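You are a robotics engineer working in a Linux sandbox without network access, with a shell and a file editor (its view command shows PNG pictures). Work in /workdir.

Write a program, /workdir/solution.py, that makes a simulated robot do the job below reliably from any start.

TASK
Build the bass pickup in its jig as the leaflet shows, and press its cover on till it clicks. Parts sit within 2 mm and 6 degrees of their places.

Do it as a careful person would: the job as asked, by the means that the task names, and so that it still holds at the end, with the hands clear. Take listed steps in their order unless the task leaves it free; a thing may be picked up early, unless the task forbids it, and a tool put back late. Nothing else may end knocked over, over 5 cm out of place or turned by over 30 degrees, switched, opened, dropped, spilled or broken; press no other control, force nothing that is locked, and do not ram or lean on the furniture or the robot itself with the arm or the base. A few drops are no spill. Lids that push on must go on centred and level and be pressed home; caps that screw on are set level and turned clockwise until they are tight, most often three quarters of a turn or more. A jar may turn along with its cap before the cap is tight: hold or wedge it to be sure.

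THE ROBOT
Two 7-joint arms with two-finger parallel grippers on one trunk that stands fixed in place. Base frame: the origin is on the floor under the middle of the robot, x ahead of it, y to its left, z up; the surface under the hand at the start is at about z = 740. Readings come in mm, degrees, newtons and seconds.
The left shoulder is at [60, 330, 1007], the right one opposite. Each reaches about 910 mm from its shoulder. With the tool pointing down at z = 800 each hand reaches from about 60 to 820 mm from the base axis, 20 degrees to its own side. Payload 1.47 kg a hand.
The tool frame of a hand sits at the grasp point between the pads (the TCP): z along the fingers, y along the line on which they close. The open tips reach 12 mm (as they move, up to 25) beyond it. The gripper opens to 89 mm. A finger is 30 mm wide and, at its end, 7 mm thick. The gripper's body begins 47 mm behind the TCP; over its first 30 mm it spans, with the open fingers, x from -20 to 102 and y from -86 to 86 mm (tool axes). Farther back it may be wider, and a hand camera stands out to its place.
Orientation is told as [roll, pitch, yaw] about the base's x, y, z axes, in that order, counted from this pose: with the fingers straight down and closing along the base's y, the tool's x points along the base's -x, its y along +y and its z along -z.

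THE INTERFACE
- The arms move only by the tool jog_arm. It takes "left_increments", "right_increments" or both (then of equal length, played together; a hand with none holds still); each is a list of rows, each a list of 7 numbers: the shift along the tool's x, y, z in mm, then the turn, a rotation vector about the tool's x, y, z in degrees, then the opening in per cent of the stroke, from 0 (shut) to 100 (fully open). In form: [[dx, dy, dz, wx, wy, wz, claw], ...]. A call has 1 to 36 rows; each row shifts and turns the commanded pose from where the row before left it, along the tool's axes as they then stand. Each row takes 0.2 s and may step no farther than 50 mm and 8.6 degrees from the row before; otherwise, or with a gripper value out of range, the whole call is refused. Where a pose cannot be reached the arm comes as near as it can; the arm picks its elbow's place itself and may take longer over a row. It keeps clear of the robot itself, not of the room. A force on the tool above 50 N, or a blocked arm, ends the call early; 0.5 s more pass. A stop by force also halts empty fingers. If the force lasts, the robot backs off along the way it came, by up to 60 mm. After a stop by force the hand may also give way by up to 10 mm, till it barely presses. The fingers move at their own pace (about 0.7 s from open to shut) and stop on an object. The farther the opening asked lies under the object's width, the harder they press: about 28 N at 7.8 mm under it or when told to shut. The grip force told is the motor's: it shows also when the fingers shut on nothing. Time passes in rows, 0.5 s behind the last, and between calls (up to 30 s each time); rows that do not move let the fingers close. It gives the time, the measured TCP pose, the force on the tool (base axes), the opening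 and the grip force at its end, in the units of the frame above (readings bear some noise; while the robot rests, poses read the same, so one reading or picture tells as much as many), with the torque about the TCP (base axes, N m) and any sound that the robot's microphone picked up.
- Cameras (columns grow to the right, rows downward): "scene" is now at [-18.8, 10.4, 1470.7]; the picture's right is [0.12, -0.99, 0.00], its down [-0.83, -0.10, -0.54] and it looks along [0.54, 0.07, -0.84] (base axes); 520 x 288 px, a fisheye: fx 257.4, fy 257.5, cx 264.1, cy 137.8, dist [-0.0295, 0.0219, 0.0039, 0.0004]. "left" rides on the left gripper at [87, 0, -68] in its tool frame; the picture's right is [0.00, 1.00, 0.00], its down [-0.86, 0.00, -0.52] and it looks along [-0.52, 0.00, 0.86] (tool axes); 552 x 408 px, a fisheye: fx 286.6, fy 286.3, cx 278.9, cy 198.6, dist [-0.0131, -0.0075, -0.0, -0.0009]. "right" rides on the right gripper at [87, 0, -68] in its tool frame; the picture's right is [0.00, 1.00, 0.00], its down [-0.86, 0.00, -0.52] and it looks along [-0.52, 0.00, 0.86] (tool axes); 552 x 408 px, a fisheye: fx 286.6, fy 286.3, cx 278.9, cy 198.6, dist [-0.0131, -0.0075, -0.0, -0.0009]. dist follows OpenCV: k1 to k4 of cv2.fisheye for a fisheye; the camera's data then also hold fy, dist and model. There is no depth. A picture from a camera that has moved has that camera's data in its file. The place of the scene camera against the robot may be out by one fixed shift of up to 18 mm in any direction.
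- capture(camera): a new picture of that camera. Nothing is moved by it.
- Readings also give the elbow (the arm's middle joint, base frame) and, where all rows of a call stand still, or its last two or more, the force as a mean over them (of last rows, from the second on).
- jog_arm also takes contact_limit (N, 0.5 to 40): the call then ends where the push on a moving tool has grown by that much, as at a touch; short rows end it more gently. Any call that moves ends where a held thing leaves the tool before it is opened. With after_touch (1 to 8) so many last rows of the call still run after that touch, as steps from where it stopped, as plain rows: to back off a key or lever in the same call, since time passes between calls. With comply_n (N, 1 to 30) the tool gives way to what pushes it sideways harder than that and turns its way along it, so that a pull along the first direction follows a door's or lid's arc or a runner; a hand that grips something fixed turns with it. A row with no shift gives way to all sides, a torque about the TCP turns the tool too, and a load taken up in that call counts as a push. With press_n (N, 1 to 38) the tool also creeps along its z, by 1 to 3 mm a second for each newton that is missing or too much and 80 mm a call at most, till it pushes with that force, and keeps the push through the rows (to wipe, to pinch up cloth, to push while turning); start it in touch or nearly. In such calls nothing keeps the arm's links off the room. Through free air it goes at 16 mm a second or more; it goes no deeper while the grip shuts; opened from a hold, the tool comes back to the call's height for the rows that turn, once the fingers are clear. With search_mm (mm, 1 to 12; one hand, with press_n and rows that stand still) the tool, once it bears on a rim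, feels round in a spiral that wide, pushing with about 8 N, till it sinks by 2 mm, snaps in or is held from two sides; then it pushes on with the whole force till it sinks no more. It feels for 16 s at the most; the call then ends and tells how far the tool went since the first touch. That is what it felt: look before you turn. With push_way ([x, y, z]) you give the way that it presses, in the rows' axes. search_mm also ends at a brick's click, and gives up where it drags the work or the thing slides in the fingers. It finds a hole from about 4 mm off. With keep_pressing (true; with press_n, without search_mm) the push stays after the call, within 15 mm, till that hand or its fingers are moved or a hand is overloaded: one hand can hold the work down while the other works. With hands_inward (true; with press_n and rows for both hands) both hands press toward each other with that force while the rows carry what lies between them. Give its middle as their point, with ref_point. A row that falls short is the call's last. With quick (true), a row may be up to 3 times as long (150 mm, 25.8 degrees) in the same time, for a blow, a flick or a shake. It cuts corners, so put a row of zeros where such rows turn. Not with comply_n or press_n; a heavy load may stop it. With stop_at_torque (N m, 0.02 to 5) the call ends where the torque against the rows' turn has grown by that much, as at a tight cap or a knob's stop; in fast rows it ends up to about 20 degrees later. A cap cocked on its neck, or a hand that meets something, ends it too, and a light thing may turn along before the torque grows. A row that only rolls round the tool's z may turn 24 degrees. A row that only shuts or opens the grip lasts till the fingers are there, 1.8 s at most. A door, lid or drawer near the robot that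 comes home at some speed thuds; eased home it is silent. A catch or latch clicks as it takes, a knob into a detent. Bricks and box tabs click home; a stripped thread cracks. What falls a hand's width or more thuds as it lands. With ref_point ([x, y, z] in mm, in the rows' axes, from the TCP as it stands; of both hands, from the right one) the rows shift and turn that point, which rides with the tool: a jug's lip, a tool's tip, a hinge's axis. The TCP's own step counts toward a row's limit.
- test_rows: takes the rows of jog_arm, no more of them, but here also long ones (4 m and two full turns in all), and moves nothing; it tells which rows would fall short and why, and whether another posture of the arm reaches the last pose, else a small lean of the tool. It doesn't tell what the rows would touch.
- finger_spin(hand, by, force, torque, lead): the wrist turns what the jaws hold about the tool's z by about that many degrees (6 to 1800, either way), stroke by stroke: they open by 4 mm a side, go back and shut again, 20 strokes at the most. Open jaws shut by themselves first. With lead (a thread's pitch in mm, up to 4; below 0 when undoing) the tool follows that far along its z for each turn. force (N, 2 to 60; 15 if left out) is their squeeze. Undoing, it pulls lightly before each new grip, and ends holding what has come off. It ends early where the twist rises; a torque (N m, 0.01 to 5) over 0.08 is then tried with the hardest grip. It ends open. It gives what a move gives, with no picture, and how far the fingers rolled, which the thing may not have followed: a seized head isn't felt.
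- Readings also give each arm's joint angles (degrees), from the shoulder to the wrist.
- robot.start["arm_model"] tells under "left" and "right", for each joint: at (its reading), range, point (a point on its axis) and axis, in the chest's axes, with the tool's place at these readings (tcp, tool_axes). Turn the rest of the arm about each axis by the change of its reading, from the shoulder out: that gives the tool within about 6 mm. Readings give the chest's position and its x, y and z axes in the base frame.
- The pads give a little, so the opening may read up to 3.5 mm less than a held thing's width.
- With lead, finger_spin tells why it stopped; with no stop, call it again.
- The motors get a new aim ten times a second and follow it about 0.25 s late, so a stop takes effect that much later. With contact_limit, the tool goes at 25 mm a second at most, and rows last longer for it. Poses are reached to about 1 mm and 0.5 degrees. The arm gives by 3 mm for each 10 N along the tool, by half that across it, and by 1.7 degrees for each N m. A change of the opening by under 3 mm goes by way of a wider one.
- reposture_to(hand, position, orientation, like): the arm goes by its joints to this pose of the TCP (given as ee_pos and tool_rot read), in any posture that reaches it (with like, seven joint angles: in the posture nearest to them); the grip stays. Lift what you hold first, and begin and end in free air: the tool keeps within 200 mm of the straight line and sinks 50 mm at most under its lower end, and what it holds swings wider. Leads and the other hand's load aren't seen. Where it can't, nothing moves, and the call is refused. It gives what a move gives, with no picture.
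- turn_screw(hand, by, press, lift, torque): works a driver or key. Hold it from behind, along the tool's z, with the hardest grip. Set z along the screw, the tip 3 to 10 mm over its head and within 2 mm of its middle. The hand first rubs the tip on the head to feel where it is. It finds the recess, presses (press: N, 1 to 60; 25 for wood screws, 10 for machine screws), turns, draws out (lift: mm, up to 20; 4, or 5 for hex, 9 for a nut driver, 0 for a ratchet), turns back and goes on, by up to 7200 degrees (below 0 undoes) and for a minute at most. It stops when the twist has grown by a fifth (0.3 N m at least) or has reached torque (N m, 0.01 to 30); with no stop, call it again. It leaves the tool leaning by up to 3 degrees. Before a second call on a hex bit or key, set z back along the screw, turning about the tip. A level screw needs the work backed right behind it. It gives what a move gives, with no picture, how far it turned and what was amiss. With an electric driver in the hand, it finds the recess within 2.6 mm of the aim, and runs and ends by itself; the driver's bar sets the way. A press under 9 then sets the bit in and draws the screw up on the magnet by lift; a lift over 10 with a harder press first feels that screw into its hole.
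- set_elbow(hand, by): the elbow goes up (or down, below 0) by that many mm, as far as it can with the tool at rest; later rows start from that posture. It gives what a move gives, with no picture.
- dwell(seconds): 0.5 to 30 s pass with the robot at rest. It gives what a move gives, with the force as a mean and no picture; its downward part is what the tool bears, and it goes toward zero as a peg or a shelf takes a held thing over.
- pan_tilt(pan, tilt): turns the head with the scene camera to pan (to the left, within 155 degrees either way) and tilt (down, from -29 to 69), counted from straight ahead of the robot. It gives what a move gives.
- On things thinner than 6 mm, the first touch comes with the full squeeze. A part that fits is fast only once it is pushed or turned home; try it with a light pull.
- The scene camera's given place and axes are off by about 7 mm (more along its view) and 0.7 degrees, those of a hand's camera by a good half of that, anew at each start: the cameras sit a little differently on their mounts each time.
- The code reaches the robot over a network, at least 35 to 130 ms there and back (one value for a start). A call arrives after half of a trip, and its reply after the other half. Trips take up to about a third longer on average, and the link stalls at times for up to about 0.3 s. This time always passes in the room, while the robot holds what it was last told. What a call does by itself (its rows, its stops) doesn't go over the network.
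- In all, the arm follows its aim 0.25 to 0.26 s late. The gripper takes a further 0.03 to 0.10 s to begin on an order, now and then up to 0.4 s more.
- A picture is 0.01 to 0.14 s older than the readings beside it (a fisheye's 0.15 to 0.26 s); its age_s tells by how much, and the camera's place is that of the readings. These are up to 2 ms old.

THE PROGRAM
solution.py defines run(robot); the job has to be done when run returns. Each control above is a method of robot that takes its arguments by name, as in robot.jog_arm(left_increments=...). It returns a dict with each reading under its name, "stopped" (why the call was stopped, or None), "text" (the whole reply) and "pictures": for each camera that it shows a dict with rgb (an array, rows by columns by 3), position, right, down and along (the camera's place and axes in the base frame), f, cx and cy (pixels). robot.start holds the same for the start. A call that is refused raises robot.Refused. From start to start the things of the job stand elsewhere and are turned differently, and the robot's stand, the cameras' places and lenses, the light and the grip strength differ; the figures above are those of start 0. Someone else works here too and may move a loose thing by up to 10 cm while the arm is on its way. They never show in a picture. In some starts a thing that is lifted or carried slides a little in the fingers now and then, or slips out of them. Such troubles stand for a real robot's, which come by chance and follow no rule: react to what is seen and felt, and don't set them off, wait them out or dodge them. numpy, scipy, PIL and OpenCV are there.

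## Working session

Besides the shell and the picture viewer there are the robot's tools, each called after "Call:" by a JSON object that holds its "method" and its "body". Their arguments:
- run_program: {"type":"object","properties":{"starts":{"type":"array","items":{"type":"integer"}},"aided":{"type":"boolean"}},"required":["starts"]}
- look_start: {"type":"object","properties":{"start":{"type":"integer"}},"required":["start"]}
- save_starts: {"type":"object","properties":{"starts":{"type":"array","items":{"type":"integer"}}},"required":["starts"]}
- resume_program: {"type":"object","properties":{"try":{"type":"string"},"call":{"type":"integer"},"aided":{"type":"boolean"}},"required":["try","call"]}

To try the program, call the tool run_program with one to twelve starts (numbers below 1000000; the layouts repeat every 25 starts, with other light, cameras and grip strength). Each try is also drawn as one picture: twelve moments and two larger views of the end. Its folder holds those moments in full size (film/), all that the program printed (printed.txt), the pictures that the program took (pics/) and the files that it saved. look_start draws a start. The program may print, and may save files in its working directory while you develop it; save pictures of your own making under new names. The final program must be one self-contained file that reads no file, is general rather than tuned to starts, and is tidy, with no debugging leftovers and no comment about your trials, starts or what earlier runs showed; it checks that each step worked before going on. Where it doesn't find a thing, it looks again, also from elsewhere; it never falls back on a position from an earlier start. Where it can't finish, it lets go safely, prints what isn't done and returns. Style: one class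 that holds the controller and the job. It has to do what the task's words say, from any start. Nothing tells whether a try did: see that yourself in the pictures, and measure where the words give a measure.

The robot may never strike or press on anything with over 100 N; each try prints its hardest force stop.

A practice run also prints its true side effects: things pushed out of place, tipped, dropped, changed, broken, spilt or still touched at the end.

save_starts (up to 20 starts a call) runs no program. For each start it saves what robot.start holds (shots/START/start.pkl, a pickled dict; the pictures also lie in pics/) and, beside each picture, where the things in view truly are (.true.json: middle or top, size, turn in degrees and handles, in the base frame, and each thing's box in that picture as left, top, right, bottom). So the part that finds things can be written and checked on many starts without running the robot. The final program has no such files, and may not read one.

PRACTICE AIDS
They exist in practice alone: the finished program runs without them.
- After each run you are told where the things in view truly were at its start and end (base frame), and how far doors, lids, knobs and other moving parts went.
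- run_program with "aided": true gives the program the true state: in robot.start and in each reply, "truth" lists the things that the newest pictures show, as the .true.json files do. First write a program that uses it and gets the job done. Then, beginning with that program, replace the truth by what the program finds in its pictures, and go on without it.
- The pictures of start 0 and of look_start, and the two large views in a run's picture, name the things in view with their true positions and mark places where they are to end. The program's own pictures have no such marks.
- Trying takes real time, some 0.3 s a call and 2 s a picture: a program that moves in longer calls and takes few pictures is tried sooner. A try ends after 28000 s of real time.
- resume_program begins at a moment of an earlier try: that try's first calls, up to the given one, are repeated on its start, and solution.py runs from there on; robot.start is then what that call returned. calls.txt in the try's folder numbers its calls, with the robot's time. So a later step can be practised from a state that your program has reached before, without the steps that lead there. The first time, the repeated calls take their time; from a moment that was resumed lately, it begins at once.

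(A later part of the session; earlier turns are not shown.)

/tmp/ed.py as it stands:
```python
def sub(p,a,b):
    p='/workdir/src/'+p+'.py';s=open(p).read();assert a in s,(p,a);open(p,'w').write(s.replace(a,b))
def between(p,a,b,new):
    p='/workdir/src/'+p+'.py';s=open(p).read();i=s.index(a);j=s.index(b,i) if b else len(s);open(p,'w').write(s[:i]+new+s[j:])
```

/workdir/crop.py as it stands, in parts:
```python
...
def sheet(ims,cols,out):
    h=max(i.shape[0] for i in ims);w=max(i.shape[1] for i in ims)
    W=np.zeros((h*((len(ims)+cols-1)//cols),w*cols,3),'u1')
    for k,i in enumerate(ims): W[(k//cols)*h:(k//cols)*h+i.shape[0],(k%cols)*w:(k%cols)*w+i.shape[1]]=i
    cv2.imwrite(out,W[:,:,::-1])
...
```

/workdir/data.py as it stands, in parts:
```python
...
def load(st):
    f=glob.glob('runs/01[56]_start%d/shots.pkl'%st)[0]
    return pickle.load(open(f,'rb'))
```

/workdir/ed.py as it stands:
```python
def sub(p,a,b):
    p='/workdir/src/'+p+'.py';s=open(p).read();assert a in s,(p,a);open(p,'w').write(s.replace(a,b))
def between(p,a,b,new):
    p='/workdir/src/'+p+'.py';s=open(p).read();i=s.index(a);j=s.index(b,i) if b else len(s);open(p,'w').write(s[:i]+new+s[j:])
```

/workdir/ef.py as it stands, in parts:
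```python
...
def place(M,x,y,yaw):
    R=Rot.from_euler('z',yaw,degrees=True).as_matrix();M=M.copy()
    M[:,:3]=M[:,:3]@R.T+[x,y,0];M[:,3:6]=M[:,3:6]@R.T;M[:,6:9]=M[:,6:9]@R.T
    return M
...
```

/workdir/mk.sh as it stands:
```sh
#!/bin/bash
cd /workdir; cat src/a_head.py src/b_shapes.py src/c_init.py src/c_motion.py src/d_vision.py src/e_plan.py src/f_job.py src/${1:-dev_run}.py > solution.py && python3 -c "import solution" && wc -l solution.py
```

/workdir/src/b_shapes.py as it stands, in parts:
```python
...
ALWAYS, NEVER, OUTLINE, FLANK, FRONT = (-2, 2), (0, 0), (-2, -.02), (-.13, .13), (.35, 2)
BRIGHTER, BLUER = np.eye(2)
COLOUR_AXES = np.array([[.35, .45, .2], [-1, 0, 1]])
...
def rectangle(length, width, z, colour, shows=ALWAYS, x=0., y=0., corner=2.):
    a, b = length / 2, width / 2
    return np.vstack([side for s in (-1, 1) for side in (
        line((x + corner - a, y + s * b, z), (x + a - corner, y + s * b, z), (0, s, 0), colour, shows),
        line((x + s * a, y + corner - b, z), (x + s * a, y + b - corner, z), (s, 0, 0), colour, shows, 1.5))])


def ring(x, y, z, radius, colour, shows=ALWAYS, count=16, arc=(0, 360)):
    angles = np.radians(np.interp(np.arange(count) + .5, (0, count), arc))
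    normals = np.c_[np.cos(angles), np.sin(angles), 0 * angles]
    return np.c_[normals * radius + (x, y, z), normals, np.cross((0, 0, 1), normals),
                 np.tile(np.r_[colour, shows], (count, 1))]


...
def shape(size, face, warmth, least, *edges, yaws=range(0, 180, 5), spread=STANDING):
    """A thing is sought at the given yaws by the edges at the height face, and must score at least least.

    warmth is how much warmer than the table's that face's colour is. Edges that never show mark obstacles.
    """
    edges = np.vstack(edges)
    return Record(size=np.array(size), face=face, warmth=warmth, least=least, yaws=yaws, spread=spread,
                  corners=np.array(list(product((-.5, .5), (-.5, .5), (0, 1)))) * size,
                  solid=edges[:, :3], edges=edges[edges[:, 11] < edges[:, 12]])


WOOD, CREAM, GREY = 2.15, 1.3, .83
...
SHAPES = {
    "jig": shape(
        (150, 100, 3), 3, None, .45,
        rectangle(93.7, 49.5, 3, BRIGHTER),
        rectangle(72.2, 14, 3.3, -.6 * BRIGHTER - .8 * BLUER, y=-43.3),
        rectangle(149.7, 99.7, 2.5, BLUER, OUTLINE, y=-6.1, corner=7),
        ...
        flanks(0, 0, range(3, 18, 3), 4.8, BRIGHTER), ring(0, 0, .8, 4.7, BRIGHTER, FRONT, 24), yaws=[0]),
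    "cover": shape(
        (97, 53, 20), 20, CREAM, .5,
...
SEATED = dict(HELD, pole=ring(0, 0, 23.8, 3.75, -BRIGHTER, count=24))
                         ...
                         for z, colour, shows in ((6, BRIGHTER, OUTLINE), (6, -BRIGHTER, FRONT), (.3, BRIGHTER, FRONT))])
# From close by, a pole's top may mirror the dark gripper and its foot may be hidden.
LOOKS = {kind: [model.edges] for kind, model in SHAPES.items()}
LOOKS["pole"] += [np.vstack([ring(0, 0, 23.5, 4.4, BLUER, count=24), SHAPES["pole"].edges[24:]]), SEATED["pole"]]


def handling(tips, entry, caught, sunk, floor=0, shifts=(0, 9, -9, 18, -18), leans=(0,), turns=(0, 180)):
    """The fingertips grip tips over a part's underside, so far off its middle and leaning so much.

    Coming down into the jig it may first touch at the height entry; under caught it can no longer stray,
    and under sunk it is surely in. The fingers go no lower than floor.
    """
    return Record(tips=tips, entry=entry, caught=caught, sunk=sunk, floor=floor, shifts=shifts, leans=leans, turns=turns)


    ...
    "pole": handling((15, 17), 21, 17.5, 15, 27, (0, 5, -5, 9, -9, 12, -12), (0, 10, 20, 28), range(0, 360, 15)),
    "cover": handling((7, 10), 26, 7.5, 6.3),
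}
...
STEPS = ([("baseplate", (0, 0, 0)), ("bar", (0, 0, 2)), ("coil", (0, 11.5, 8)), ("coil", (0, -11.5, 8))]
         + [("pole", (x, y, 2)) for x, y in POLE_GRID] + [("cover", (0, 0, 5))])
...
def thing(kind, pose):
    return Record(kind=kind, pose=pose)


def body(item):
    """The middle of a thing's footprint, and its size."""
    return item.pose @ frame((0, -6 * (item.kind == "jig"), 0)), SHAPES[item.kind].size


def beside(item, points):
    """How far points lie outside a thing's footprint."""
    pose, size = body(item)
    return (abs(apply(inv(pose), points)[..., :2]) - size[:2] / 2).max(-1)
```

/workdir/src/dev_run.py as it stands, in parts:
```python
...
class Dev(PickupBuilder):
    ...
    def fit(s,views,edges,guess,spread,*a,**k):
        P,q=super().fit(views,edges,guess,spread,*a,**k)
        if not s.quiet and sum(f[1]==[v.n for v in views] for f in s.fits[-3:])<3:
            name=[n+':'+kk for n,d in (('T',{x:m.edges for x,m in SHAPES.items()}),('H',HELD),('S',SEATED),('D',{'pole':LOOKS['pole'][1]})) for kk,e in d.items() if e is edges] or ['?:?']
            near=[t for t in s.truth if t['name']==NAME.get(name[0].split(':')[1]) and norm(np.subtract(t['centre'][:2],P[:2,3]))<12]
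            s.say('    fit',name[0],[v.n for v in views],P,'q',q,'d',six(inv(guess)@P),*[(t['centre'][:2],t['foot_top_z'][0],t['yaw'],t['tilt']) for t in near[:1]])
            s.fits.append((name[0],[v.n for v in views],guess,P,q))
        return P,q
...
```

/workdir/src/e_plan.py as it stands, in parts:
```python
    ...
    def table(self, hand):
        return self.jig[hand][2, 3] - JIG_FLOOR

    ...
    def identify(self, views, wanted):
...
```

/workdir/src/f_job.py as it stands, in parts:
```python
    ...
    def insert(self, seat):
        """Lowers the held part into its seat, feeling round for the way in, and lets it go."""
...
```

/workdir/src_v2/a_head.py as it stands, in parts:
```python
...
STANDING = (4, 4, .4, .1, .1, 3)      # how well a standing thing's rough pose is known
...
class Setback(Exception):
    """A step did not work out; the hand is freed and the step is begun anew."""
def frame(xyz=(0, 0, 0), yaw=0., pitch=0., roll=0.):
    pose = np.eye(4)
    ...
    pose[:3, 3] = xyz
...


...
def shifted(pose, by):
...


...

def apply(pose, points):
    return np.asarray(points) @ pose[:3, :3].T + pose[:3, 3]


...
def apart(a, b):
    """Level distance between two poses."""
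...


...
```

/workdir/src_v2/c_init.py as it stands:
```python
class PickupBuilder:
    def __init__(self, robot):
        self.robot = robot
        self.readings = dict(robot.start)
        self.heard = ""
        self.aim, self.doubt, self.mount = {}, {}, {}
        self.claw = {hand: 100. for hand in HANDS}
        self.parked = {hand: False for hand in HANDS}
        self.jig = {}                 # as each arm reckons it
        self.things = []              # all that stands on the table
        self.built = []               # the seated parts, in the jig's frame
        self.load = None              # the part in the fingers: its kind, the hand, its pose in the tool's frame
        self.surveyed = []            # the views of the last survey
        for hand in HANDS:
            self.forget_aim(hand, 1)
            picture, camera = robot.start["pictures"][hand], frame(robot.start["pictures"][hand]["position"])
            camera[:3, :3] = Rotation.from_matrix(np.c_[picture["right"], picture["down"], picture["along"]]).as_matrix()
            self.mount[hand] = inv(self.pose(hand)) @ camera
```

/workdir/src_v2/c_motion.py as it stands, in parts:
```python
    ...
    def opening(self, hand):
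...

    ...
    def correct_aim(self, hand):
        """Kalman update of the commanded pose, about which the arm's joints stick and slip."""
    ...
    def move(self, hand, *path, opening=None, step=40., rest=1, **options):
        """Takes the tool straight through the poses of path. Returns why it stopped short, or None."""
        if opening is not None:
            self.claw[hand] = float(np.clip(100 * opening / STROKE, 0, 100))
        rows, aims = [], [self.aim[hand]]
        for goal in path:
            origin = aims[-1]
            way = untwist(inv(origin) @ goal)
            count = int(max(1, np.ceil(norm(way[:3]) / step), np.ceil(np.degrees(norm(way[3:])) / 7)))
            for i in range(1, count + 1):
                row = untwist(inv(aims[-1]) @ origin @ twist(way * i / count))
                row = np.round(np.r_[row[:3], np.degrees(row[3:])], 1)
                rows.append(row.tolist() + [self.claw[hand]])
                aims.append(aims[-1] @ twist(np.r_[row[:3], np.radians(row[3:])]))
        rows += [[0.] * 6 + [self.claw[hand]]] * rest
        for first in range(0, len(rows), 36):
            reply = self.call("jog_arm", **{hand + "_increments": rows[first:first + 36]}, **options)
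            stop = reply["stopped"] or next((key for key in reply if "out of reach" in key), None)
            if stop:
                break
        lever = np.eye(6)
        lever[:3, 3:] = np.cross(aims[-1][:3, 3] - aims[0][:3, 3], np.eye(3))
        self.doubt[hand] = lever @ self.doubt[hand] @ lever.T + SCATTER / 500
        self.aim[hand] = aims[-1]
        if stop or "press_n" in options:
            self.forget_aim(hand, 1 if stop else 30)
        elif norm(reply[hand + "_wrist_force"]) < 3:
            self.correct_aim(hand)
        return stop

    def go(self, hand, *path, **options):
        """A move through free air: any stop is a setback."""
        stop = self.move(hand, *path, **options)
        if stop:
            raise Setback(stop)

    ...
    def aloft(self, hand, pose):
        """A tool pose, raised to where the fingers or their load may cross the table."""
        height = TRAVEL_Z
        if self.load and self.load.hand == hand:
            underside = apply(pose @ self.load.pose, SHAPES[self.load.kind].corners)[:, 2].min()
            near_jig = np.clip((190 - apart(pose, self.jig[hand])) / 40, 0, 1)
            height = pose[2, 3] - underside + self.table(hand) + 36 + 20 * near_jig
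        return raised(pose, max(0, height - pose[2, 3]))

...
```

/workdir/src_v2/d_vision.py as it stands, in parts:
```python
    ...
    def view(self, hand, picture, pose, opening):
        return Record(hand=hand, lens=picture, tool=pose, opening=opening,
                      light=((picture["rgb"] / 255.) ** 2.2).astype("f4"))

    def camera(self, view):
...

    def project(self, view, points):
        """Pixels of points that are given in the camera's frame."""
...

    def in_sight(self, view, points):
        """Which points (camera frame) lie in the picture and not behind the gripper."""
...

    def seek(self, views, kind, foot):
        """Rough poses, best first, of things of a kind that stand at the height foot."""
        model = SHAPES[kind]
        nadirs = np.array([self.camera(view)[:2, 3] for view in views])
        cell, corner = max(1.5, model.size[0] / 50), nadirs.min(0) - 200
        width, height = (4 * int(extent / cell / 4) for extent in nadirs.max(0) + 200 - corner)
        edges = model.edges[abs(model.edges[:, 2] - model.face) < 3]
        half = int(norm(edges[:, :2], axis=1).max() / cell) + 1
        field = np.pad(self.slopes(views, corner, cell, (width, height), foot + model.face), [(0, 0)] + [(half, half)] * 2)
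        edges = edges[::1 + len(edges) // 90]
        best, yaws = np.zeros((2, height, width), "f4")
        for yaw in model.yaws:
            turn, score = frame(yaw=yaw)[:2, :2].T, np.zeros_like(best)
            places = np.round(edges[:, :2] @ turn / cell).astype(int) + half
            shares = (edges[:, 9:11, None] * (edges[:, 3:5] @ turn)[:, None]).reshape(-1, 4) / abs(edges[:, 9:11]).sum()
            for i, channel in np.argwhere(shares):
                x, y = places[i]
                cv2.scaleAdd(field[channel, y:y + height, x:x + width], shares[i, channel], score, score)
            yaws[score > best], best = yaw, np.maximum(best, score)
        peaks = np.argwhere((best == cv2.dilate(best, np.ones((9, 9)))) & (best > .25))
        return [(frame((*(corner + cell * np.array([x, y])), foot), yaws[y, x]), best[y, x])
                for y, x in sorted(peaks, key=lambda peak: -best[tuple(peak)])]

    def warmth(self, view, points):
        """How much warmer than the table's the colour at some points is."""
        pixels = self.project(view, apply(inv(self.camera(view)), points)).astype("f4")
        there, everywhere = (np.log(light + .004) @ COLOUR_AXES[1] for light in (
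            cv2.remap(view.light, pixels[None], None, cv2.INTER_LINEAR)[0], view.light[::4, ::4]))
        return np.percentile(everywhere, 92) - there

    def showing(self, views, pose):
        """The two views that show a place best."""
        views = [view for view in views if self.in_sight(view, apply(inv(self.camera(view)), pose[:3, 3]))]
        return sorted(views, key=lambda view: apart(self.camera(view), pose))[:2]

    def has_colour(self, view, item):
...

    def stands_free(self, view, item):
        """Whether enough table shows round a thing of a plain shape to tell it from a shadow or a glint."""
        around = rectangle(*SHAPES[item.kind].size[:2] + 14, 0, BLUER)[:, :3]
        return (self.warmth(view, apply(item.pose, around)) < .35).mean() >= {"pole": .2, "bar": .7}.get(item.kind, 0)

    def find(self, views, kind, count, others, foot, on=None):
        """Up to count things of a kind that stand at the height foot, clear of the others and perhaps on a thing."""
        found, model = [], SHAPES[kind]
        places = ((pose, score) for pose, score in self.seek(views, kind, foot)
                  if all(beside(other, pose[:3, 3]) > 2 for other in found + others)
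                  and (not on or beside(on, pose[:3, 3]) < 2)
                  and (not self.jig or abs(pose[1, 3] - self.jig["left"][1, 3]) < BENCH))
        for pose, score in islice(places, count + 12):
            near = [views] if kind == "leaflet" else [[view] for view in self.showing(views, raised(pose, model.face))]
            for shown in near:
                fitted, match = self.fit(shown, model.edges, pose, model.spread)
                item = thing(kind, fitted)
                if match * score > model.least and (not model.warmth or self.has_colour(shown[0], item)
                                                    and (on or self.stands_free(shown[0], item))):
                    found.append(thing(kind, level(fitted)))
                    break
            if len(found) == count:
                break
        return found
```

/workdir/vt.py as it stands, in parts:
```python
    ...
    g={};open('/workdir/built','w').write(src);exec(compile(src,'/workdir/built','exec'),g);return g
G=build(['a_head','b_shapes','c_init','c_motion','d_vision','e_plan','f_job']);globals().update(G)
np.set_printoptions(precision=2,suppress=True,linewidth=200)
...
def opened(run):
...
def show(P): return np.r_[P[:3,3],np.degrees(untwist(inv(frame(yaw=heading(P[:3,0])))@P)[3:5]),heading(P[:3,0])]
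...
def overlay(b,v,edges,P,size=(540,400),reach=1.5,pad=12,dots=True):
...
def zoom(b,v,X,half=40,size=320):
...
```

```bash
cd /workdir && cat > t.py <<'E'
from vt import *
ims=[]
for run,X,half in (('024_start55',(577,164,764),80),('024_start56',(605,-2,772),70),('024_start57',(575,108,765),75),('024_start58',(624,-107,745),25)):
    b,V,F=opened(run);X=np.array(X,float)
    vs=[v for v in V[-16:] if b.in_sight(v,apply(inv(b.camera(v)),X))]
    vs=sorted(vs,key=lambda v:norm(b.camera(v)[:2,3]-X[:2]))[:4]
    ims+=[zoom(b,v,X,half,270) for v in vs]
sheet(ims,4,'v/a.png')
E
python3 t.py
```

```text
(no output)
```

View /workdir/v/a.png

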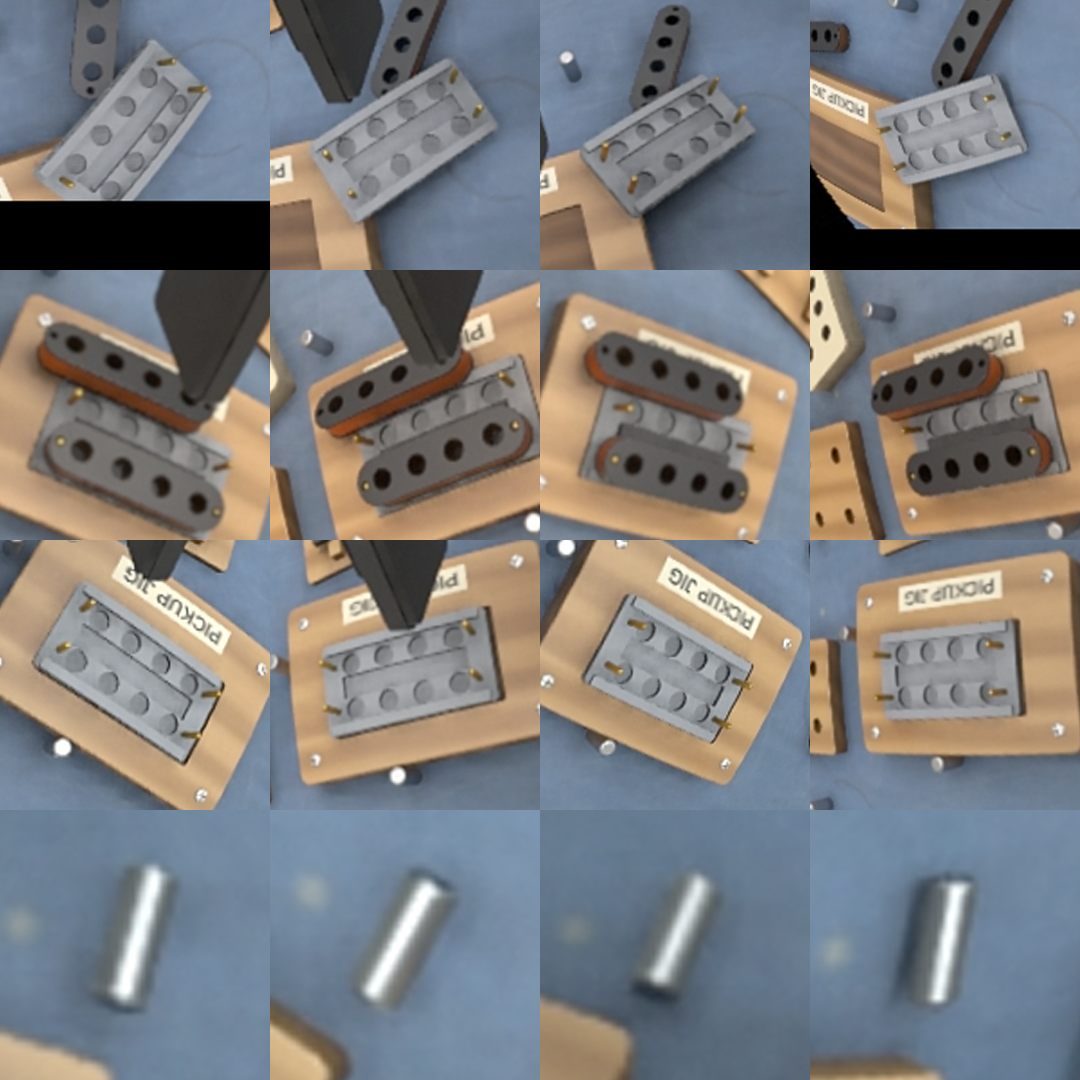

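```bash
cd /workdir && python3 - <<'E'
from ed import *
sub('d_vision','''    def seek(self, views, kind, foot):
        """Rough poses, best first, of things of a kind that stand at the height foot."""
        model = SHAPES[kind]
''','''    def seek(self, views, kind, edges, foot):
        """Rough poses, best first, of things of a kind that stand at the height foot."""
        model = SHAPES[kind]
''')
sub('d_vision','edges = model.edges[abs(model.edges[:, 2] - model.face) < 3]','edges = edges[abs(edges[:, 2] - model.face) < 3]')
sub('d_vision','self.seek(views, kind, foot)','self.seek(views, kind, model.edges, foot)')
E
cat > t.py <<'E'
from vt import *
for run,kind,X in (('022_start28','bar',(615,11,767)),('024_start55','baseplate',(577,164,764)),('024_start56','coil',(595,-9,772)),('024_start57','baseplate',(575,108,771))):
    b,V,F=opened(run);vs=V[-16:-8];t=time.time()
    C=[(s,v,P) for v in vs for foot in (740,750,760,770) for P,s in b.seek([v],kind,SEATED[kind],foot)[:3]]
    C.sort(key=lambda c:-c[0]);print(run,time.time()-t,len(C))
    for s,v,P in C[:14]:
        best=(0,None)
        for r,p in ((0,0),(15,0),(-15,0),(0,15),(0,-15)):
            Q,q=b.fit([v],SEATED[kind],P@frame((0,0,SHAPES[kind].face))@frame(pitch=p,roll=r)@frame((0,0,-SHAPES[kind].face)),(4,4,8,8,8,4))
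            if q>best[0]: best=q,Q
        c=apply(best[1],(0,0,SHAPES[kind].size[2]/2))
        print('  %.2f'%s,v.n,show(P)[[0,1,2,5]],'%.2f'%best[0],show(best[1])[3:],c-X)
E
python3 t.py
```

```text
022_start28 9.020611763000488 96
  0.84 92 [670.29 209.36 770.    35.  ] 0.76 [15.63  0.14 35.71] [ 56.78 198.89   5.84]
  0.83 92 [640.29 -89.14 760.     0.  ] 0.94 [37.87  0.43 -0.39] [  21.6  -102.46   -3.62]
  0.82 91 [658.17 168.72 770.   170.  ] 0.93 [110.92  -1.09 166.95] [ 39.74 142.34 -16.21]
  0.82 95 [636.89 -83.32 770.     0.  ] 0.94 [-7.83 -3.84 -2.9 ] [ 21.34 -92.8    7.31]
  0.82 95 [636.89 -75.82 760.     0.  ] 0.95 [17.62  1.16  0.86] [ 20.15 -85.31  -2.63]
  0.82 92 [670.29 213.86 760.    35.  ] 0.78 [ 1.41 -2.12 34.5 ] [ 56.58 204.11  -3.98]
  0.81 92 [641.79 -81.64 770.     0.  ] 0.92 [39.26  4.46 -3.88] [ 25.58 -96.54   3.69]
  0.81 95 [635.39 -68.32 750.     0.  ] 0.94 [13.1  -0.1  -0.15] [ 19.68 -80.62  -8.82]
  0.81 91 [659.67 162.72 760.   165.  ] 0.93 [-54.99  -1.82 166.7 ] [ 44.11 149.12  -3.56]
  0.80 96 [842.02 -35.18 740.    75.  ] 0.78 [-0.69 13.93 70.79] [228.97 -43.88 -23.53]
  0.80 95 [618.89 -83.32 770.     0.  ] 0.89 [-5.72  5.25  3.86] [  1.74 -92.57   6.92]
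  0.80 92 [667.29 218.36 750.    35.  ] 0.76 [-16.76  -0.86  35.3 ] [ 56.53 208.85 -11.77]
  0.80 96 [836.02 -33.68 750.    75.  ] 0.81 [17.16  2.9  76.74] [222.08 -44.78 -11.57]
  0.80 91 [659.67 156.72 750.   165.  ] 0.87 [106.71   1.17 168.8 ] [ 33.81 129.59 -39.93]
024_start55 6.700322866439819 96
  0.76 89 [578.64 162.12 750.   120.  ] 0.96 [  6.24  14.35 116.95] [ 0.37 -0.18  0.19]
  0.70 89 [576.8  162.12 760.   120.  ] 0.96 [  6.3   14.45 116.93] [ 0.33 -0.17  0.34]
  0.65 89 [582.32 162.12 740.   120.  ] 0.95 [  6.6   14.22 117.01] [ 0.45 -0.16  0.02]
  0.63 94 [ 541.18 -229.01  750.     85.  ] 0.62 [ 0.33 -0.59 86.87] [ -35.31 -392.29    1.39]
  0.63 94 [ 541.18 -227.17  760.     90.  ] 0.62 [ 0.48 -0.09 86.85] [ -35.29 -392.23    1.37]
  0.61 95 [ 537.25 -229.9   750.     85.  ] 0.57 [-0.05  0.07 86.69] [ -36.52 -393.08    1.3 ]
  0.61 94 [ 543.02 -230.85  740.     85.  ] 0.61 [ 0.03  0.54 86.78] [ -35.27 -392.21    0.8 ]
  0.60 95 [ 544.61 -228.06  760.     85.  ] 0.59 [-0.47  0.09 86.71] [ -35.99 -392.96    2.18]
  0.59 89 [573.12 162.12 770.   120.  ] 0.97 [  6.27  14.41 117.  ] [ 0.34 -0.2   0.23]
  0.58 95 [ 531.73 -229.9   740.     85.  ] 0.56 [ 0.3   0.48 86.87] [ -37.1  -393.15    0.36]
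  0.57 94 [ 541.18 -208.77  760.     90.  ] 0.56 [ 1.76 -1.3  86.99] [ -34.12 -373.4     1.61]
  0.57 94 [ 541.18 -206.93  770.     90.  ] 0.51 [-14.51   2.31  86.91] [ -35.99 -372.83    1.61]
  0.54 94 [ 539.34 -225.33  770.     90.  ] 0.62 [ 0.76 -0.38 86.88] [ -35.3  -392.24    1.67]
  0.54 94 [ 543.02 -208.77  750.     85.  ] 0.54 [ 0.93 -1.12 86.93] [ -34.17 -373.39    1.25]
024_start56 7.408257484436035 96
  0.80 130 [636.91  10.86 770.    95.  ] 0.91 [ 6.31  0.66 90.01] [40.21 18.5   0.69]
  0.77 126 [636.83   8.31 770.    85.  ] 0.84 [-2.21  2.05 90.7 ] [42.61 17.79  4.89]
  0.76 123 [ 515.69 -116.85  750.     20.  ] 0.80 [-4.68 -0.87 22.02] [ -78.56 -108.64  -16.52]
  0.76 123 [ 515.69 -115.13  760.     20.  ] 0.80 [-3.66 -2.02 22.29] [ -78.53 -108.3   -15.7 ]
  0.76 123 [ 524.29 -137.49  750.     20.  ] 0.81 [ 1.65 -0.34 21.98] [ -70.29 -129.17  -16.49]
  0.76 123 [ 524.29 -134.05  760.     20.  ] 0.81 [ 3.83 -2.76 22.82] [ -70.32 -128.22  -14.51]
  0.75 124 [ 515.99 -118.73  750.     20.  ] 0.80 [ 3.88  1.46 22.51] [ -79.65 -109.08  -16.81]
  0.75 124 [ 524.59 -141.09  750.     20.  ] 0.80 [ 3.68  1.47 22.43] [ -71.14 -130.59  -16.23]
  0.74 124 [ 515.99 -123.89  760.     20.  ] 0.80 [ 2.35  3.8  23.69] [ -79.77 -110.98  -13.77]
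  0.74 124 [ 524.59 -144.53  760.     20.  ] 0.80 [ 2.39  3.44 23.24] [ -71.32 -131.87  -13.86]
  0.74 130 [633.47   7.42 760.    85.  ] 0.90 [ 7.92  2.01 90.32] [39.45 17.49 -1.5 ]
  0.73 126 [590.39  -8.89 760.    90.  ] 1.00 [-13.97  -1.71  89.69] [-1.98  0.99 -3.09]
  0.73 126 [635.11  13.47 760.    85.  ] 0.80 [ 0.13 -2.32 89.55] [40.98 19.77 -0.4 ]
  0.73 123 [ 515.69 -120.29  740.     20.  ] 0.80 [-6.    0.16 21.78] [ -78.57 -109.01  -17.35]
024_start57 7.432159185409546 96
  0.77 88 [576.11 110.56 770.    90.  ] 0.96 [-0.57  1.14 89.66] [-0.18  0.43  2.6 ]
  0.72 92 [573.63 109.33 760.    90.  ] 0.95 [-0.28  2.46 90.05] [-0.15 -0.21  2.1 ]
  0.71 92 [575.47 105.65 770.    90.  ] 0.94 [-0.39  2.75 90.12] [-0.01 -0.32  2.61]
  0.68 88 [572.43 106.88 760.    90.  ] 0.95 [-0.2   1.63 89.75] [-0.39  0.18  1.81]
  0.66 90 [ 426.82 -177.64  750.     85.  ] 0.64 [ 0.89  0.54 83.82] [-147.   -285.83   -5.63]
  0.65 90 [ 424.98 -179.48  740.     85.  ] 0.64 [ 1.15  0.85 83.85] [-147.01 -285.84   -5.95]
  0.64 90 [ 428.66 -177.64  760.     85.  ] 0.64 [ 0.73  0.28 83.79] [-146.98 -285.83   -5.36]
  0.62 92 [569.95 111.17 750.    90.  ] 0.94 [-0.14  2.16 89.98] [-0.3  -0.1   1.59]
  0.58 90 [ 430.5 -175.8  770.    85. ] 0.64 [ 0.56 -0.06 83.76] [-146.95 -285.83   -5.02]
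  0.56 90 [ 430.5 -157.4  760.    85. ] 0.53 [-2.51  1.   83.67] [-145.2  -266.73   -4.96]
  0.55 92 [575.47  87.25 770.    90.  ] 0.56 [ 0.02  4.06 90.46] [  0.46 -19.37   4.72]
  0.55 90 [ 432.34 -157.4   770.     85.  ] 0.54 [-2.37 -0.91 83.7 ] [-145.05 -266.87   -3.66]
  0.55 88 [476.75 224.64 760.   100.  ] 0.45 [  3.61   6.72 104.91] [-101.49  118.29   -3.45]
  0.55 88 [469.39 224.64 750.   100.  ] 0.39 [ 5.16 -1.89 98.75] [-104.2   116.13   -8.15]
```

```bash
cd /workdir && cat > t.py <<'E'
from vt import *
ims=[];R=[]
def shade(b,v,pts):
    px=b.project(v,apply(inv(b.camera(v)),pts)).astype('f4');return np.log(cv2.remap(v.light,px[None],None,cv2.INTER_LINEAR)[0]@[.35,.45,.2])
M2=np.vstack([rectangle(68, 11.2, 6, BRIGHTER, OUTLINE, corner=1.5), rectangle(69.4, 12.2, 3, BRIGHTER, FRONT, corner=1.5)])
for d in sorted(glob.glob('runs/02[24]*')):
    r=d.split('/')[1];b,V,F=opened(r)
    fs=[f for f in F if f[0]=='T:bar' and f[2][2,3]>759 and abs(f[2][2,3]-761)<2]
    fp=[f for f in F if f[0]=='H:baseplate' and V[f[1][0]].opening>80]
    if not fs or not fp: continue
    f=fs[0];out=[]
    for v in (V[f[1][0]],V[fp[0][1][0]]):
        for M in (SEATED['bar'],M2):
            P,q=b.fit([v],M,f[2],(2, 2, .1, .1, .1, 2));out+=[q,show(inv(f[2])@P)[1]]
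        a=shade(b,v,apply(f[2],[(x,0,6) for x in range(-28,29,7)]));c=shade(b,v,apply(f[2],[(x,y,3) for x in (-19,0,19) for y in (-13,13)]))
        out+=[np.median(a)-np.median(c)]
    print(r,np.array(out))
    if len(ims)<8: ims+=[overlay(b,V[f[1][0]],M2,b.fit([V[f[1][0]]],M2,f[2],(2, 2, .1, .1, .1, 2))[0],(270,400))]
sheet(ims,4,'v/a.png')
E
python3 t.py
```

```text
Traceback (most recent call last):
  File "/workdir/t.py", line 19, in <module>
    sheet(ims,4,'v/a.png')
    ~~~~~^^^^^^^^^^^^^^^^^
  File "/workdir/crop.py", line 17, in sheet
    h=max(i.shape[0] for i in ims);w=max(i.shape[1] for i in ims)
ValueError: max() iterable argument is empty
```

View /workdir/v/a.png

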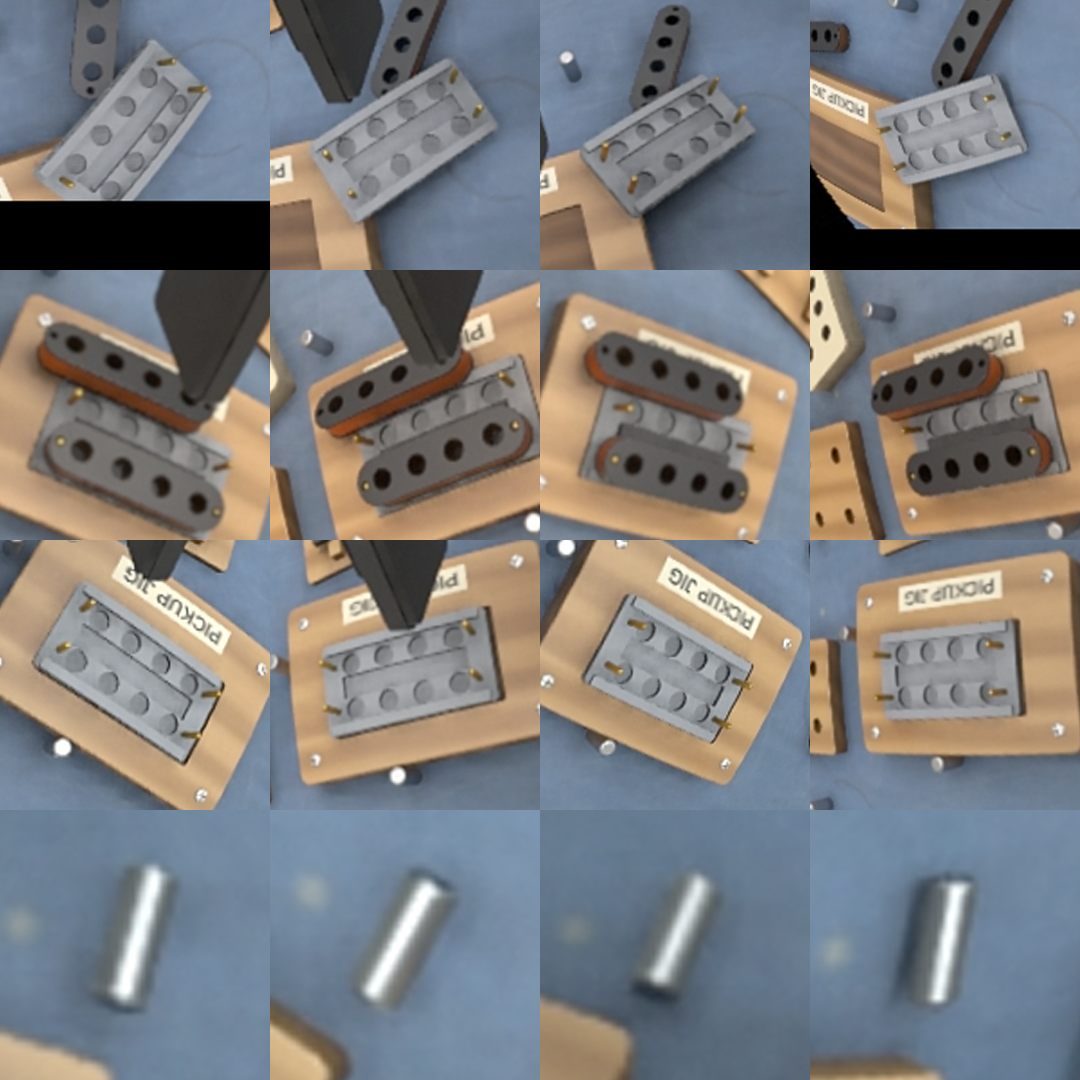

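```bash
cd /workdir && sed -i "s/f\[0\]=='T:bar' and f\[2\]\[2,3\]>759/f[0]=='S:bar' and f[2][2,3]>759/" t.py && python3 t.py
```

```text
022_start25 [ 0.7   0.15  0.75  0.12 -1.46  0.6  -0.08  0.66 -0.04 -0.27]
022_start27 [ 0.73  0.03  0.7   0.11 -1.47  0.6  -0.03  0.59 -0.   -0.28]
022_start29 [ 0.68  0.44  0.66  0.41 -1.45  0.69 -0.14  0.66 -0.12 -0.3 ]
022_start31 [ 0.64  0.35  0.52  0.22 -1.5   0.64  0.07  0.67  0.03 -0.31]
022_start32 [ 0.76  0.85  0.8   0.83 -1.48  0.76 -0.15  0.81 -0.13 -0.28]
022_start33 [ 0.7  -0.42  0.85 -0.45 -1.6   0.56  0.08  0.55  0.1  -0.26]
022_start35 [ 0.59  0.52  0.59  0.54 -1.58  0.63 -0.08  0.62 -0.09 -0.3 ]
022_start36 [ 0.7  -0.12  0.62 -0.13 -1.61  0.61  0.07  0.65  0.01 -0.29]
024_start50 [ 0.95 -0.08  0.98 -0.09 -1.5   0.69  0.16  0.72  0.13 -0.2 ]
024_start51 [ 0.7  -0.02  0.8  -0.   -1.42  0.54 -0.04  0.51 -0.06 -0.22]
024_start52 [ 0.63 -0.1   0.52 -0.14 -1.73  0.69 -0.08  0.72 -0.07 -0.41]
024_start53 [ 0.53 -0.33  0.62 -0.26 -1.53  0.59 -0.06  0.63 -0.08 -0.3 ]
024_start54 [ 0.73  0.28  0.62  0.32 -1.36  0.67 -0.08  0.68 -0.08 -0.24]
024_start56 [ 0.74  0.4   0.75  0.36 -1.46  0.67  0.01  0.76  0.01 -0.19]
024_start58 [ 0.64  0.28  0.68  0.19 -1.41  0.64  0.03  0.69  0.03 -0.27]
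024_start59 [ 0.8  -0.38  0.77 -0.37 -1.52  0.63  0.02  0.75  0.   -0.27]
024_start60 [ 0.7  -0.25  0.69 -0.26 -1.55  0.73 -0.07  0.78 -0.06 -0.29]
024_start61 [ 0.83 -1.06  0.82 -1.08 -1.68  0.6  -0.08  0.61 -0.05 -0.32]
```

```bash
cd /workdir && cat > t.py <<'E'
from vt import *
def tone(b,v,pts):
    px=b.project(v,apply(inv(b.camera(v)),pts)).astype('f4')
    return np.log(cv2.remap(v.light,px[None],None,cv2.INTER_LINEAR)[0]@COLOUR_AXES[0])-np.log(np.median(v.light[::4,::4]@COLOUR_AXES[0]))
A=[];B=[];C=[];J=[]
pts=[(x,0,6) for x in range(-28,29,7)]
for d in sorted(glob.glob('runs/02[24]*')):
    r=d.split('/')[1];b,V,F=opened(r);J.append(show(b.jig['right'])-show(b.jig['left']))
    for f in F:
        v=V[f[1][0]]
        if f[0] in('T:bar','S:bar'): A.append(np.median(tone(b,v,apply(f[3],pts))))
        if f[0]=='H:baseplate' and v.opening>80: B.append(np.median(tone(b,v,apply(f[3],np.array(pts)-(0,0,4)))))
    for v in V[:22]:
        for t in v.truth:
            if t['name']=='ferrite bar' and b.in_sight(v,apply(inv(b.camera(v)),t['centre'])): C.append(np.median(tone(b,v,apply(frame(np.array(t['centre'])-(0,0,3),t['yaw']),pts))))
for x in (A,B,C): print(len(x),np.percentile(x,[0,5,50,95,100]))
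print(np.percentile(J,[0,50,100],axis=0))
b,V,F=opened('024_start58');X=np.array((624,-107,745.))
M=np.vstack([rectangle(23,4.6,7.1,-BRIGHTER,corner=1)])
for v in V[-16:]:
    if b.in_sight(v,apply(inv(b.camera(v)),X)):
        P,q=b.fit([v],M,frame((624,-107,740),2),STANDING);print(v.n,show(P),q,b.warmth(v,apply(P,[(x,y,7) for x in (-5,5) for y in (-2.8,0,2.8)])),tone(b,v,apply(P,[(0,y,7) for y in (-8,-4,-2,0,2,4,8)])))
E
python3 t.py; grep -n "pole piece" -A12 -m1 shots/*/*.true.json | head -5; python3 -c "
import pickle;s=pickle.load(open('runs/024_start58/shots.pkl','rb'))[0]
print([t for t in s[-3][4] if t['tilt']>50][:1])"
```

```text
66 [-3.35 -2.52 -1.75 -1.16 -1.05]
19 [-0.93 -0.76 -0.47 -0.34 -0.  ]
302 [-2.35 -1.21 -0.72 -0.48 -0.28]
[[-0.3  -0.15 -0.89 -0.04 -0.02 -0.64]
 [-0.08 -0.03  0.01  0.01 -0.    0.17]
 [ 0.23  0.29  0.69  0.06  0.04  0.54]]
167 [ 621.1  -108.73  740.02    0.     -0.      1.83] 1.0 [0.74 0.83 0.82 0.75 0.84 0.82] [ 0.15  0.14  1.18  1.7   1.14 -0.11 -1.48]
168 [ 623.43 -106.42  739.98   -0.      0.      1.82] 0.6153846153846154 [0.92 0.94 0.8  0.92 0.94 0.99] [-0.12 -0.39  1.43  1.23 -0.57 -0.63 -0.  ]
169 [ 623.36 -106.69  739.99   -0.      0.      2.26] 0.6153846153846154 [0.8  0.9  0.53 0.85 0.9  0.5 ] [-1.8  -0.45  1.58  1.68 -0.08  0.08  0.17]
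171 [ 621.67 -108.    740.01    0.     -0.      1.85] 0.6153846153846154 [0.67 0.89 0.87 0.73 0.89 0.83] [-0.48 -0.7  -0.51  1.09  1.3  -0.28 -0.63]
173 [ 624.23 -107.43  739.99   -0.     -0.      2.15] 0.75 [0.82 0.88 0.65 0.87 0.89 0.63] [-1.76 -0.37  0.59  1.21  0.39 -0.13  0.01]
174 [ 622.71 -106.42  740.     -0.     -0.      2.03] 1.0 [0.76 0.89 0.77 0.82 0.89 0.69] [-1.78 -0.45  1.09  1.97  1.27  0.07  0.05]
175 [ 622.24 -105.98  739.99   -0.     -0.      1.79] 0.6153846153846154 [0.87 0.89 0.5  0.88 0.95 0.42] [-0.44 -0.47  1.42  1.42 -0.71 -0.3  -0.09]
179 [ 622.76 -109.03  740.02    0.     -0.      1.6 ] 1.0 [0.72 0.82 0.81 0.73 0.81 0.8 ] [ 0.1   0.59  1.36  1.78  1.25  0.14 -1.29]
[{'name': 'pole piece', 'centre': [624.0, -107.0, 745.0], 'size': [10.0, 10.0, 24.0], 'yaw': 92.0, 'tilt': 90, 'foot_top_z': [738.0, 751.0]}]/workdir/t.py:4: RuntimeWarning: divide by zero encountered in log
  return np.log(cv2.remap(v.light,px[None],None,cv2.INTER_LINEAR)[0]@COLOUR_AXES[0])-np.log(np.median(v.light[::4,::4]@COLOUR_AXES[0]))
grep: shots/*/*.true.json: No such file or directory
```

```bash
cd /workdir && python3 - <<'E'
from ed import *
# ---------------- shapes
sub('b_shapes','''    edges = np.vstack(edges)
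    return Record(size=np.array(size), face=face, warmth=warmth, least=least, yaws=yaws, spread=spread,
                  corners=np.array(list(product((-.5, .5), (-.5, .5), (0, 1)))) * size,
                  solid=edges[:, :3], edges=edges[edges[:, 11] < edges[:, 12]])
''','''    edges = np.vstack(edges)
    top = list(product(*[np.arange(5 - side / 2, side / 2 - 3, 5) for side in size[:2]], [face]))
    return Record(size=np.array(size), face=face, warmth=warmth, least=least, yaws=yaws, spread=spread,
                  corners=np.array(list(product((-.5, .5), (-.5, .5), (0, 1)))) * size,
                  solid=np.vstack([edges[:, :3], *top]), edges=edges[edges[:, 11] < edges[:, 12]])
''')
sub('b_shapes','''    "cover": shape(''','''    "fallen pole": shape(
        (24, 9.5, 9.5), 7, GREY, .5,
        rectangle(23, 4.6, 7, -BRIGHTER, corner=1), rectangle(24, 9.5, 5, BLUER, NEVER, corner=0),
        rectangle(24, 2, 9.5, BLUER, NEVER, corner=0)),
    "cover": shape(''')
between('b_shapes','# From close by','def handling','''# From close by, a pole's top may mirror the dark gripper and its foot may be hidden.
LOOKS = {kind: [model.edges, SEATED[kind]] for kind, model in SHAPES.items()}
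LOOKS["pole"].insert(1, np.vstack([ring(0, 0, 23.5, 4.4, BLUER, count=24), SHAPES["pole"].edges[24:]]))


''')
sub('b_shapes','def handling(tips, entry, caught, sunk, floor=0,','def handling(tips, entry=0, caught=0, sunk=0, floor=0,')
sub('b_shapes','''    "cover": handling(''','''    "fallen pole": handling((1.3,), shifts=(0, 6, -6), leans=(0,)),
    "cover": handling(''')
sub('b_shapes','''def body(item):''','''def face_of(item):
    """The middle of a thing's upper face."""
    return item.pose @ frame((0, 0, SHAPES[item.kind].face))


def body(item):''')
sub('a_head','''def apply(pose''','''def lifted(pose, item, dz):
    """A pose, shifted along a thing's own upright."""
    return shifted(pose, item.pose[:3, 2] * dz)


def apply(pose''')
sub('c_init','''        self.surveyed = []''','''        self.lost = np.eye(4)         # where a part was last in the fingers
        self.tries = 0                # at the present part
        self.surveyed = []''')
# ---------------- motion
sub('c_motion','''            self.correct_aim(hand)
        return stop
''','''            self.correct_aim(hand)
        if self.load and self.load.hand == hand:
            self.lost = self.pose(hand)
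            if self.opening(hand) < 3:
                kind, self.load = self.load.kind, None
                raise Setback(f"the {kind} slipped out of the fingers")
        return stop
''')
sub('c_motion','36 + 20 * near_jig','36 + 20 * near_jig * bool(self.built)')
# ---------------- vision
between('d_vision','    def warmth','    def showing','''    def colours(self, view, points):
        """The logarithm of the colour at some points."""
        pixels = self.project(view, apply(inv(self.camera(view)), points)).astype("f4")
        return np.log(cv2.remap(view.light, pixels[None], None, cv2.INTER_LINEAR)[0] + .004)

    def warmth(self, view, points):
        """How much warmer than the table's the colour at some points is."""
        return view.table_blue - self.colours(view, points) @ COLOUR_AXES[1]

''')
sub('d_vision','''        return Record(hand=hand, lens=picture, tool=pose, opening=opening,
                      light=((picture["rgb"] / 255.) ** 2.2).astype("f4"))
''','''        light = ((picture["rgb"] / 255.) ** 2.2).astype("f4")
        return Record(hand=hand, lens=picture, tool=pose, opening=opening, light=light,
                      table_blue=np.percentile(np.log(light[::4, ::4] + .004) @ COLOUR_AXES[1], 92))
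''')
sub('d_vision','''    def stands_free''','''    def looks_like(self, view, item):
        """Whether a part away from the table has its colour; the bar must also be darker than what is round it."""
        if item.kind != "bar":
            return self.has_colour(view, item)
        middle, *sides = (np.median(self.colours(view, apply(item.pose, [(x, y, z) for x in range(-28, 29, 7)]))
                                    @ COLOUR_AXES[0]) for y, z in ((0, 6), (-14, 2), (14, 2)))
        return self.has_colour(view, item) and middle < np.mean(sides) - .55

    def stands_free''')
open('src/d_vision.py','a').write('''    def sinks_into(self, item, other):
        """Whether a part that seems to lie on another thing would in truth be inside of it."""
        face = face_of(item)[:3, 3]
        return beside(other, face) < 0 and face[2] < face_of(other)[2, 3] + 2

    def search(self, views, kind, others):
        """The likeliest places, best first, of a part that may lie anyhow, as after a fall."""
        edges, twins = SEATED[kind], [face_of(other)[:3, 3] for other in others if other.kind in kind]
        places, found = [], []
        for view, dz in product(views, (0, 10, 20, 30, 40)):
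            eye = self.camera(view)[:3, 3]
            for pose, score in self.seek([view], kind, edges, self.table(view.hand) + dz)[:20]:
                ray = face_of(thing(kind, pose))[:3, 3] - eye
                if (all(norm(np.cross(ray, twin - eye)) > 7 * norm(ray) for twin in twins)
                        and self.looks_like(view, thing(kind, pose))):
                    places.append((score - min(apart(pose, self.lost), 200) / 1000, view, pose))
        tilts = [(0, 0)] if "pole" in kind else [(0, 0), (0, 15), (0, -15), (15, 0), (-15, 0)]
        for score, view, pose in sorted(places, key=lambda place: -place[0])[:30]:
            pair = self.showing([other for other in views if other.hand == view.hand], pose)
            face, fits = frame((0, 0, SHAPES[kind].face)), []
            for tilt in tilts * (len(pair) == 2):
                guess = self.fit([view], edges, pose @ face @ frame((0, 0, 0), 0, *tilt) @ inv(face), ASTRAY[kind])[0]
                fits.append(self.fit(pair, edges, guess, ASTRAY[kind], (8, 6, 4, 2.5, 1.5, 1.5)))
            pose, match = max(fits, key=lambda fit: fit[1], default=(pose, 0))
            item = thing(kind, pose)
            if match > .45 and pose[2, 2] > .6 and not any(self.sinks_into(item, other) for other in others):
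                found.append((score * match, item))
        found = [item for _, item in sorted(found, key=lambda entry: -entry[0])]
        return [item for i, item in enumerate(found) if all(apart(item.pose, other.pose) > 10 for other in found[:i])]

''')
sub('b_shapes','def handling','''# How well the rough pose of a part that may lie anyhow is known.
ASTRAY = {kind: (4, 4, 8, *((.1, .1) if "pole" in kind else (6, 6)), 4) for kind in SHAPES}


def handling''')
s=open('src/b_shapes.py').read().replace(']))\n\n\n# How well',']))\n# How well');open('src/b_shapes.py','w').write(s)
E
tail -c 600 src/d_vision.py | head -3; grep -n "return found" -A3 src/d_vision.py | head; cat > t.py <<'E'
from vt import *
for run,kind,X,nb in (('022_start28','bar',(615,11,767),1),('024_start55','baseplate',(577,164,764),0),('024_start56','coil',(595,-9,772),3),('024_start57','baseplate',(575,108,771),0),('024_start58','fallen pole',(624,-107,745),11),('024_start58','pole',(624,-107,745),11)):
    b,V,F=opened(run);b.built=[thing(k,frame(p)) for k,p in STEPS[:nb]];b.lost=frame(np.array(X)+(30,30,0))
    for vs in (V[-16:-8],V[-8:]):
        t=time.time()
        T=b.identify(vs,sorted(k for k,_ in STEPS[nb:]))+[thing(i.kind,b.jig['left']@i.pose) for i in b.built]
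        R=b.search(vs,kind,T);print(run,kind,round(time.time()-t))
        for i in R[:4]: print('   ',show(i.pose),apply(i.pose,(0,0,SHAPES[kind].size[2]/2))-X)
E
python3 t.py
```

```text
ace), ASTRAY[kind])[0]
                fits.append(self.fit(pair, edges, guess, ASTRAY[kind], (8, 6, 4, 2.5, 1.5, 1.5)))
            pose, match = max(fits, key=lambda fit: fit[1], default=(pose, 0))
191:        return found
192-
193-    def sinks_into(self, item, other):
194-        """Whether a part that seems to lie on another thing would in truth be inside of it."""
022_start28 bar 28
    [672.85  35.26 750.61   1.85  11.37  91.53] [ 57.94  24.85 -13.45]
    [669.5  -23.86 734.73   8.42  14.23  89.47] [ 54.95 -34.13 -29.4 ]
    [619.34   7.12 784.94  14.61   2.48  90.69] [ 5.09 -3.75 20.84]
    [621.98  23.01 790.05   0.16  -7.01  86.94] [ 6.96 11.64 26.03]
022_start28 bar 29
    [614.63   1.27 773.62  11.75  -5.32  93.08] [ 0.26 -9.97  9.55]
    [611.49  35.72 764.5    2.83 -26.83  85.65] [-3.46 23.36  0.17]
    [610.93  22.53 760.17  -0.06  -2.    89.13] [-4.07 11.43 -3.83]
    [676.57   4.89 748.65 -15.53  14.35  87.92] [ 60.79  -5.36 -15.56]
024_start55 baseplate 41
    [577.05 160.99 755.62   7.93  15.13 116.92] [0.12 0.07 1.65]
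    [568.82 177.33 750.76   6.73  15.09 116.89] [-8.3  16.31 -3.18]
    [585.35 144.62 760.5    7.81  14.95 116.96] [  8.41 -16.33   6.55]
024_start55 baseplate 44
    [576.84 160.9  755.46   7.65  14.72 116.77] [-0.1  -0.1   1.53]
    [585.15 144.48 760.26   7.43  14.67 116.74] [  8.18 -16.55   6.33]
    [568.59 177.31 750.64   7.9   14.86 116.85] [-8.32 16.35 -3.31]
    [597.3  170.4  752.26   7.54  14.5  116.66] [20.37  9.35 -1.67]
024_start56 coil 31
    [595.77  -8.73 765.21 -13.98   1.17  90.82] [-0.8   0.38 -0.48]
024_start56 coil 26
    [595.85  -8.49 765.52 -13.94  -0.16  90.3 ] [-0.72  0.49 -0.17]
    [595.39  10.08 765.46 -12.93   1.03  90.83] [-1.07 19.17 -0.2 ]
    [613.45  -1.4  768.43   6.91  -1.55 140.13] [19.09  8.09  2.88]
024_start57 baseplate 41
    [574.49 107.7  761.4    0.02   2.02  89.92] [-0.51  0.07  0.9 ]
    [574.65  88.53 762.64   0.9    3.4   90.53] [ -0.19 -18.84   2.12]
    [574.37 126.56 760.19   0.87   4.31  90.45] [-0.47 19.35 -0.34]
    [597.1  107.9  760.44   1.51   1.04  89.62] [22.38  0.09 -0.06]
024_start57 baseplate 40
    [574.58 108.2  760.76  -0.11   1.93  90.07] [-0.45  0.56  0.26]
    [574.53 126.81 760.62   0.19   2.23  90.07] [-0.43 19.22  0.11]
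    [574.59  89.1  761.61   0.02   2.28  89.98] [ -0.4  -18.48   1.1 ]
024_start58 fallen pole 12
    [ 622.88 -105.79  742.33    0.     -0.      1.22] [-1.12  1.21  2.08]
    [ 655.75 -113.78  763.38   -0.      0.     89.37] [31.75 -6.78 23.13]
024_start58 fallen pole 13
    [ 622.4  -105.78  739.15   -0.     -0.      0.82] [-1.6   1.22 -1.1 ]
    [ 651.4  -146.09  760.9    -0.      0.     89.77] [ 27.4  -39.09  20.65]
    [669.42  54.45 759.91  -0.    -0.   177.96] [ 45.42 161.45  19.66]
    [630.12 -20.07 767.9   -0.     0.    88.78] [ 6.12 86.93 27.65]
024_start58 pole 8
    [ 642.29 -103.5   751.56    0.     -0.     -0.  ] [18.29  3.5  18.56]
    [414.51 -86.28 765.74   0.    -0.    -0.  ] [-209.49   20.72   32.74]
024_start58 pole 8
    [409.81 320.63 743.19   0.    -0.    -0.  ] [-214.19  427.63   10.19]
    [ 404.45 -147.76  738.19   -0.     -0.     -0.  ] [-219.55  -40.76    5.19]
    [ 641.   -114.92  774.7     0.      0.      0.  ] [17.   -7.92 41.7 ]
    [ 355.8  -146.46  745.11    0.     -0.     -0.  ] [-268.2   -39.46   12.11]
```

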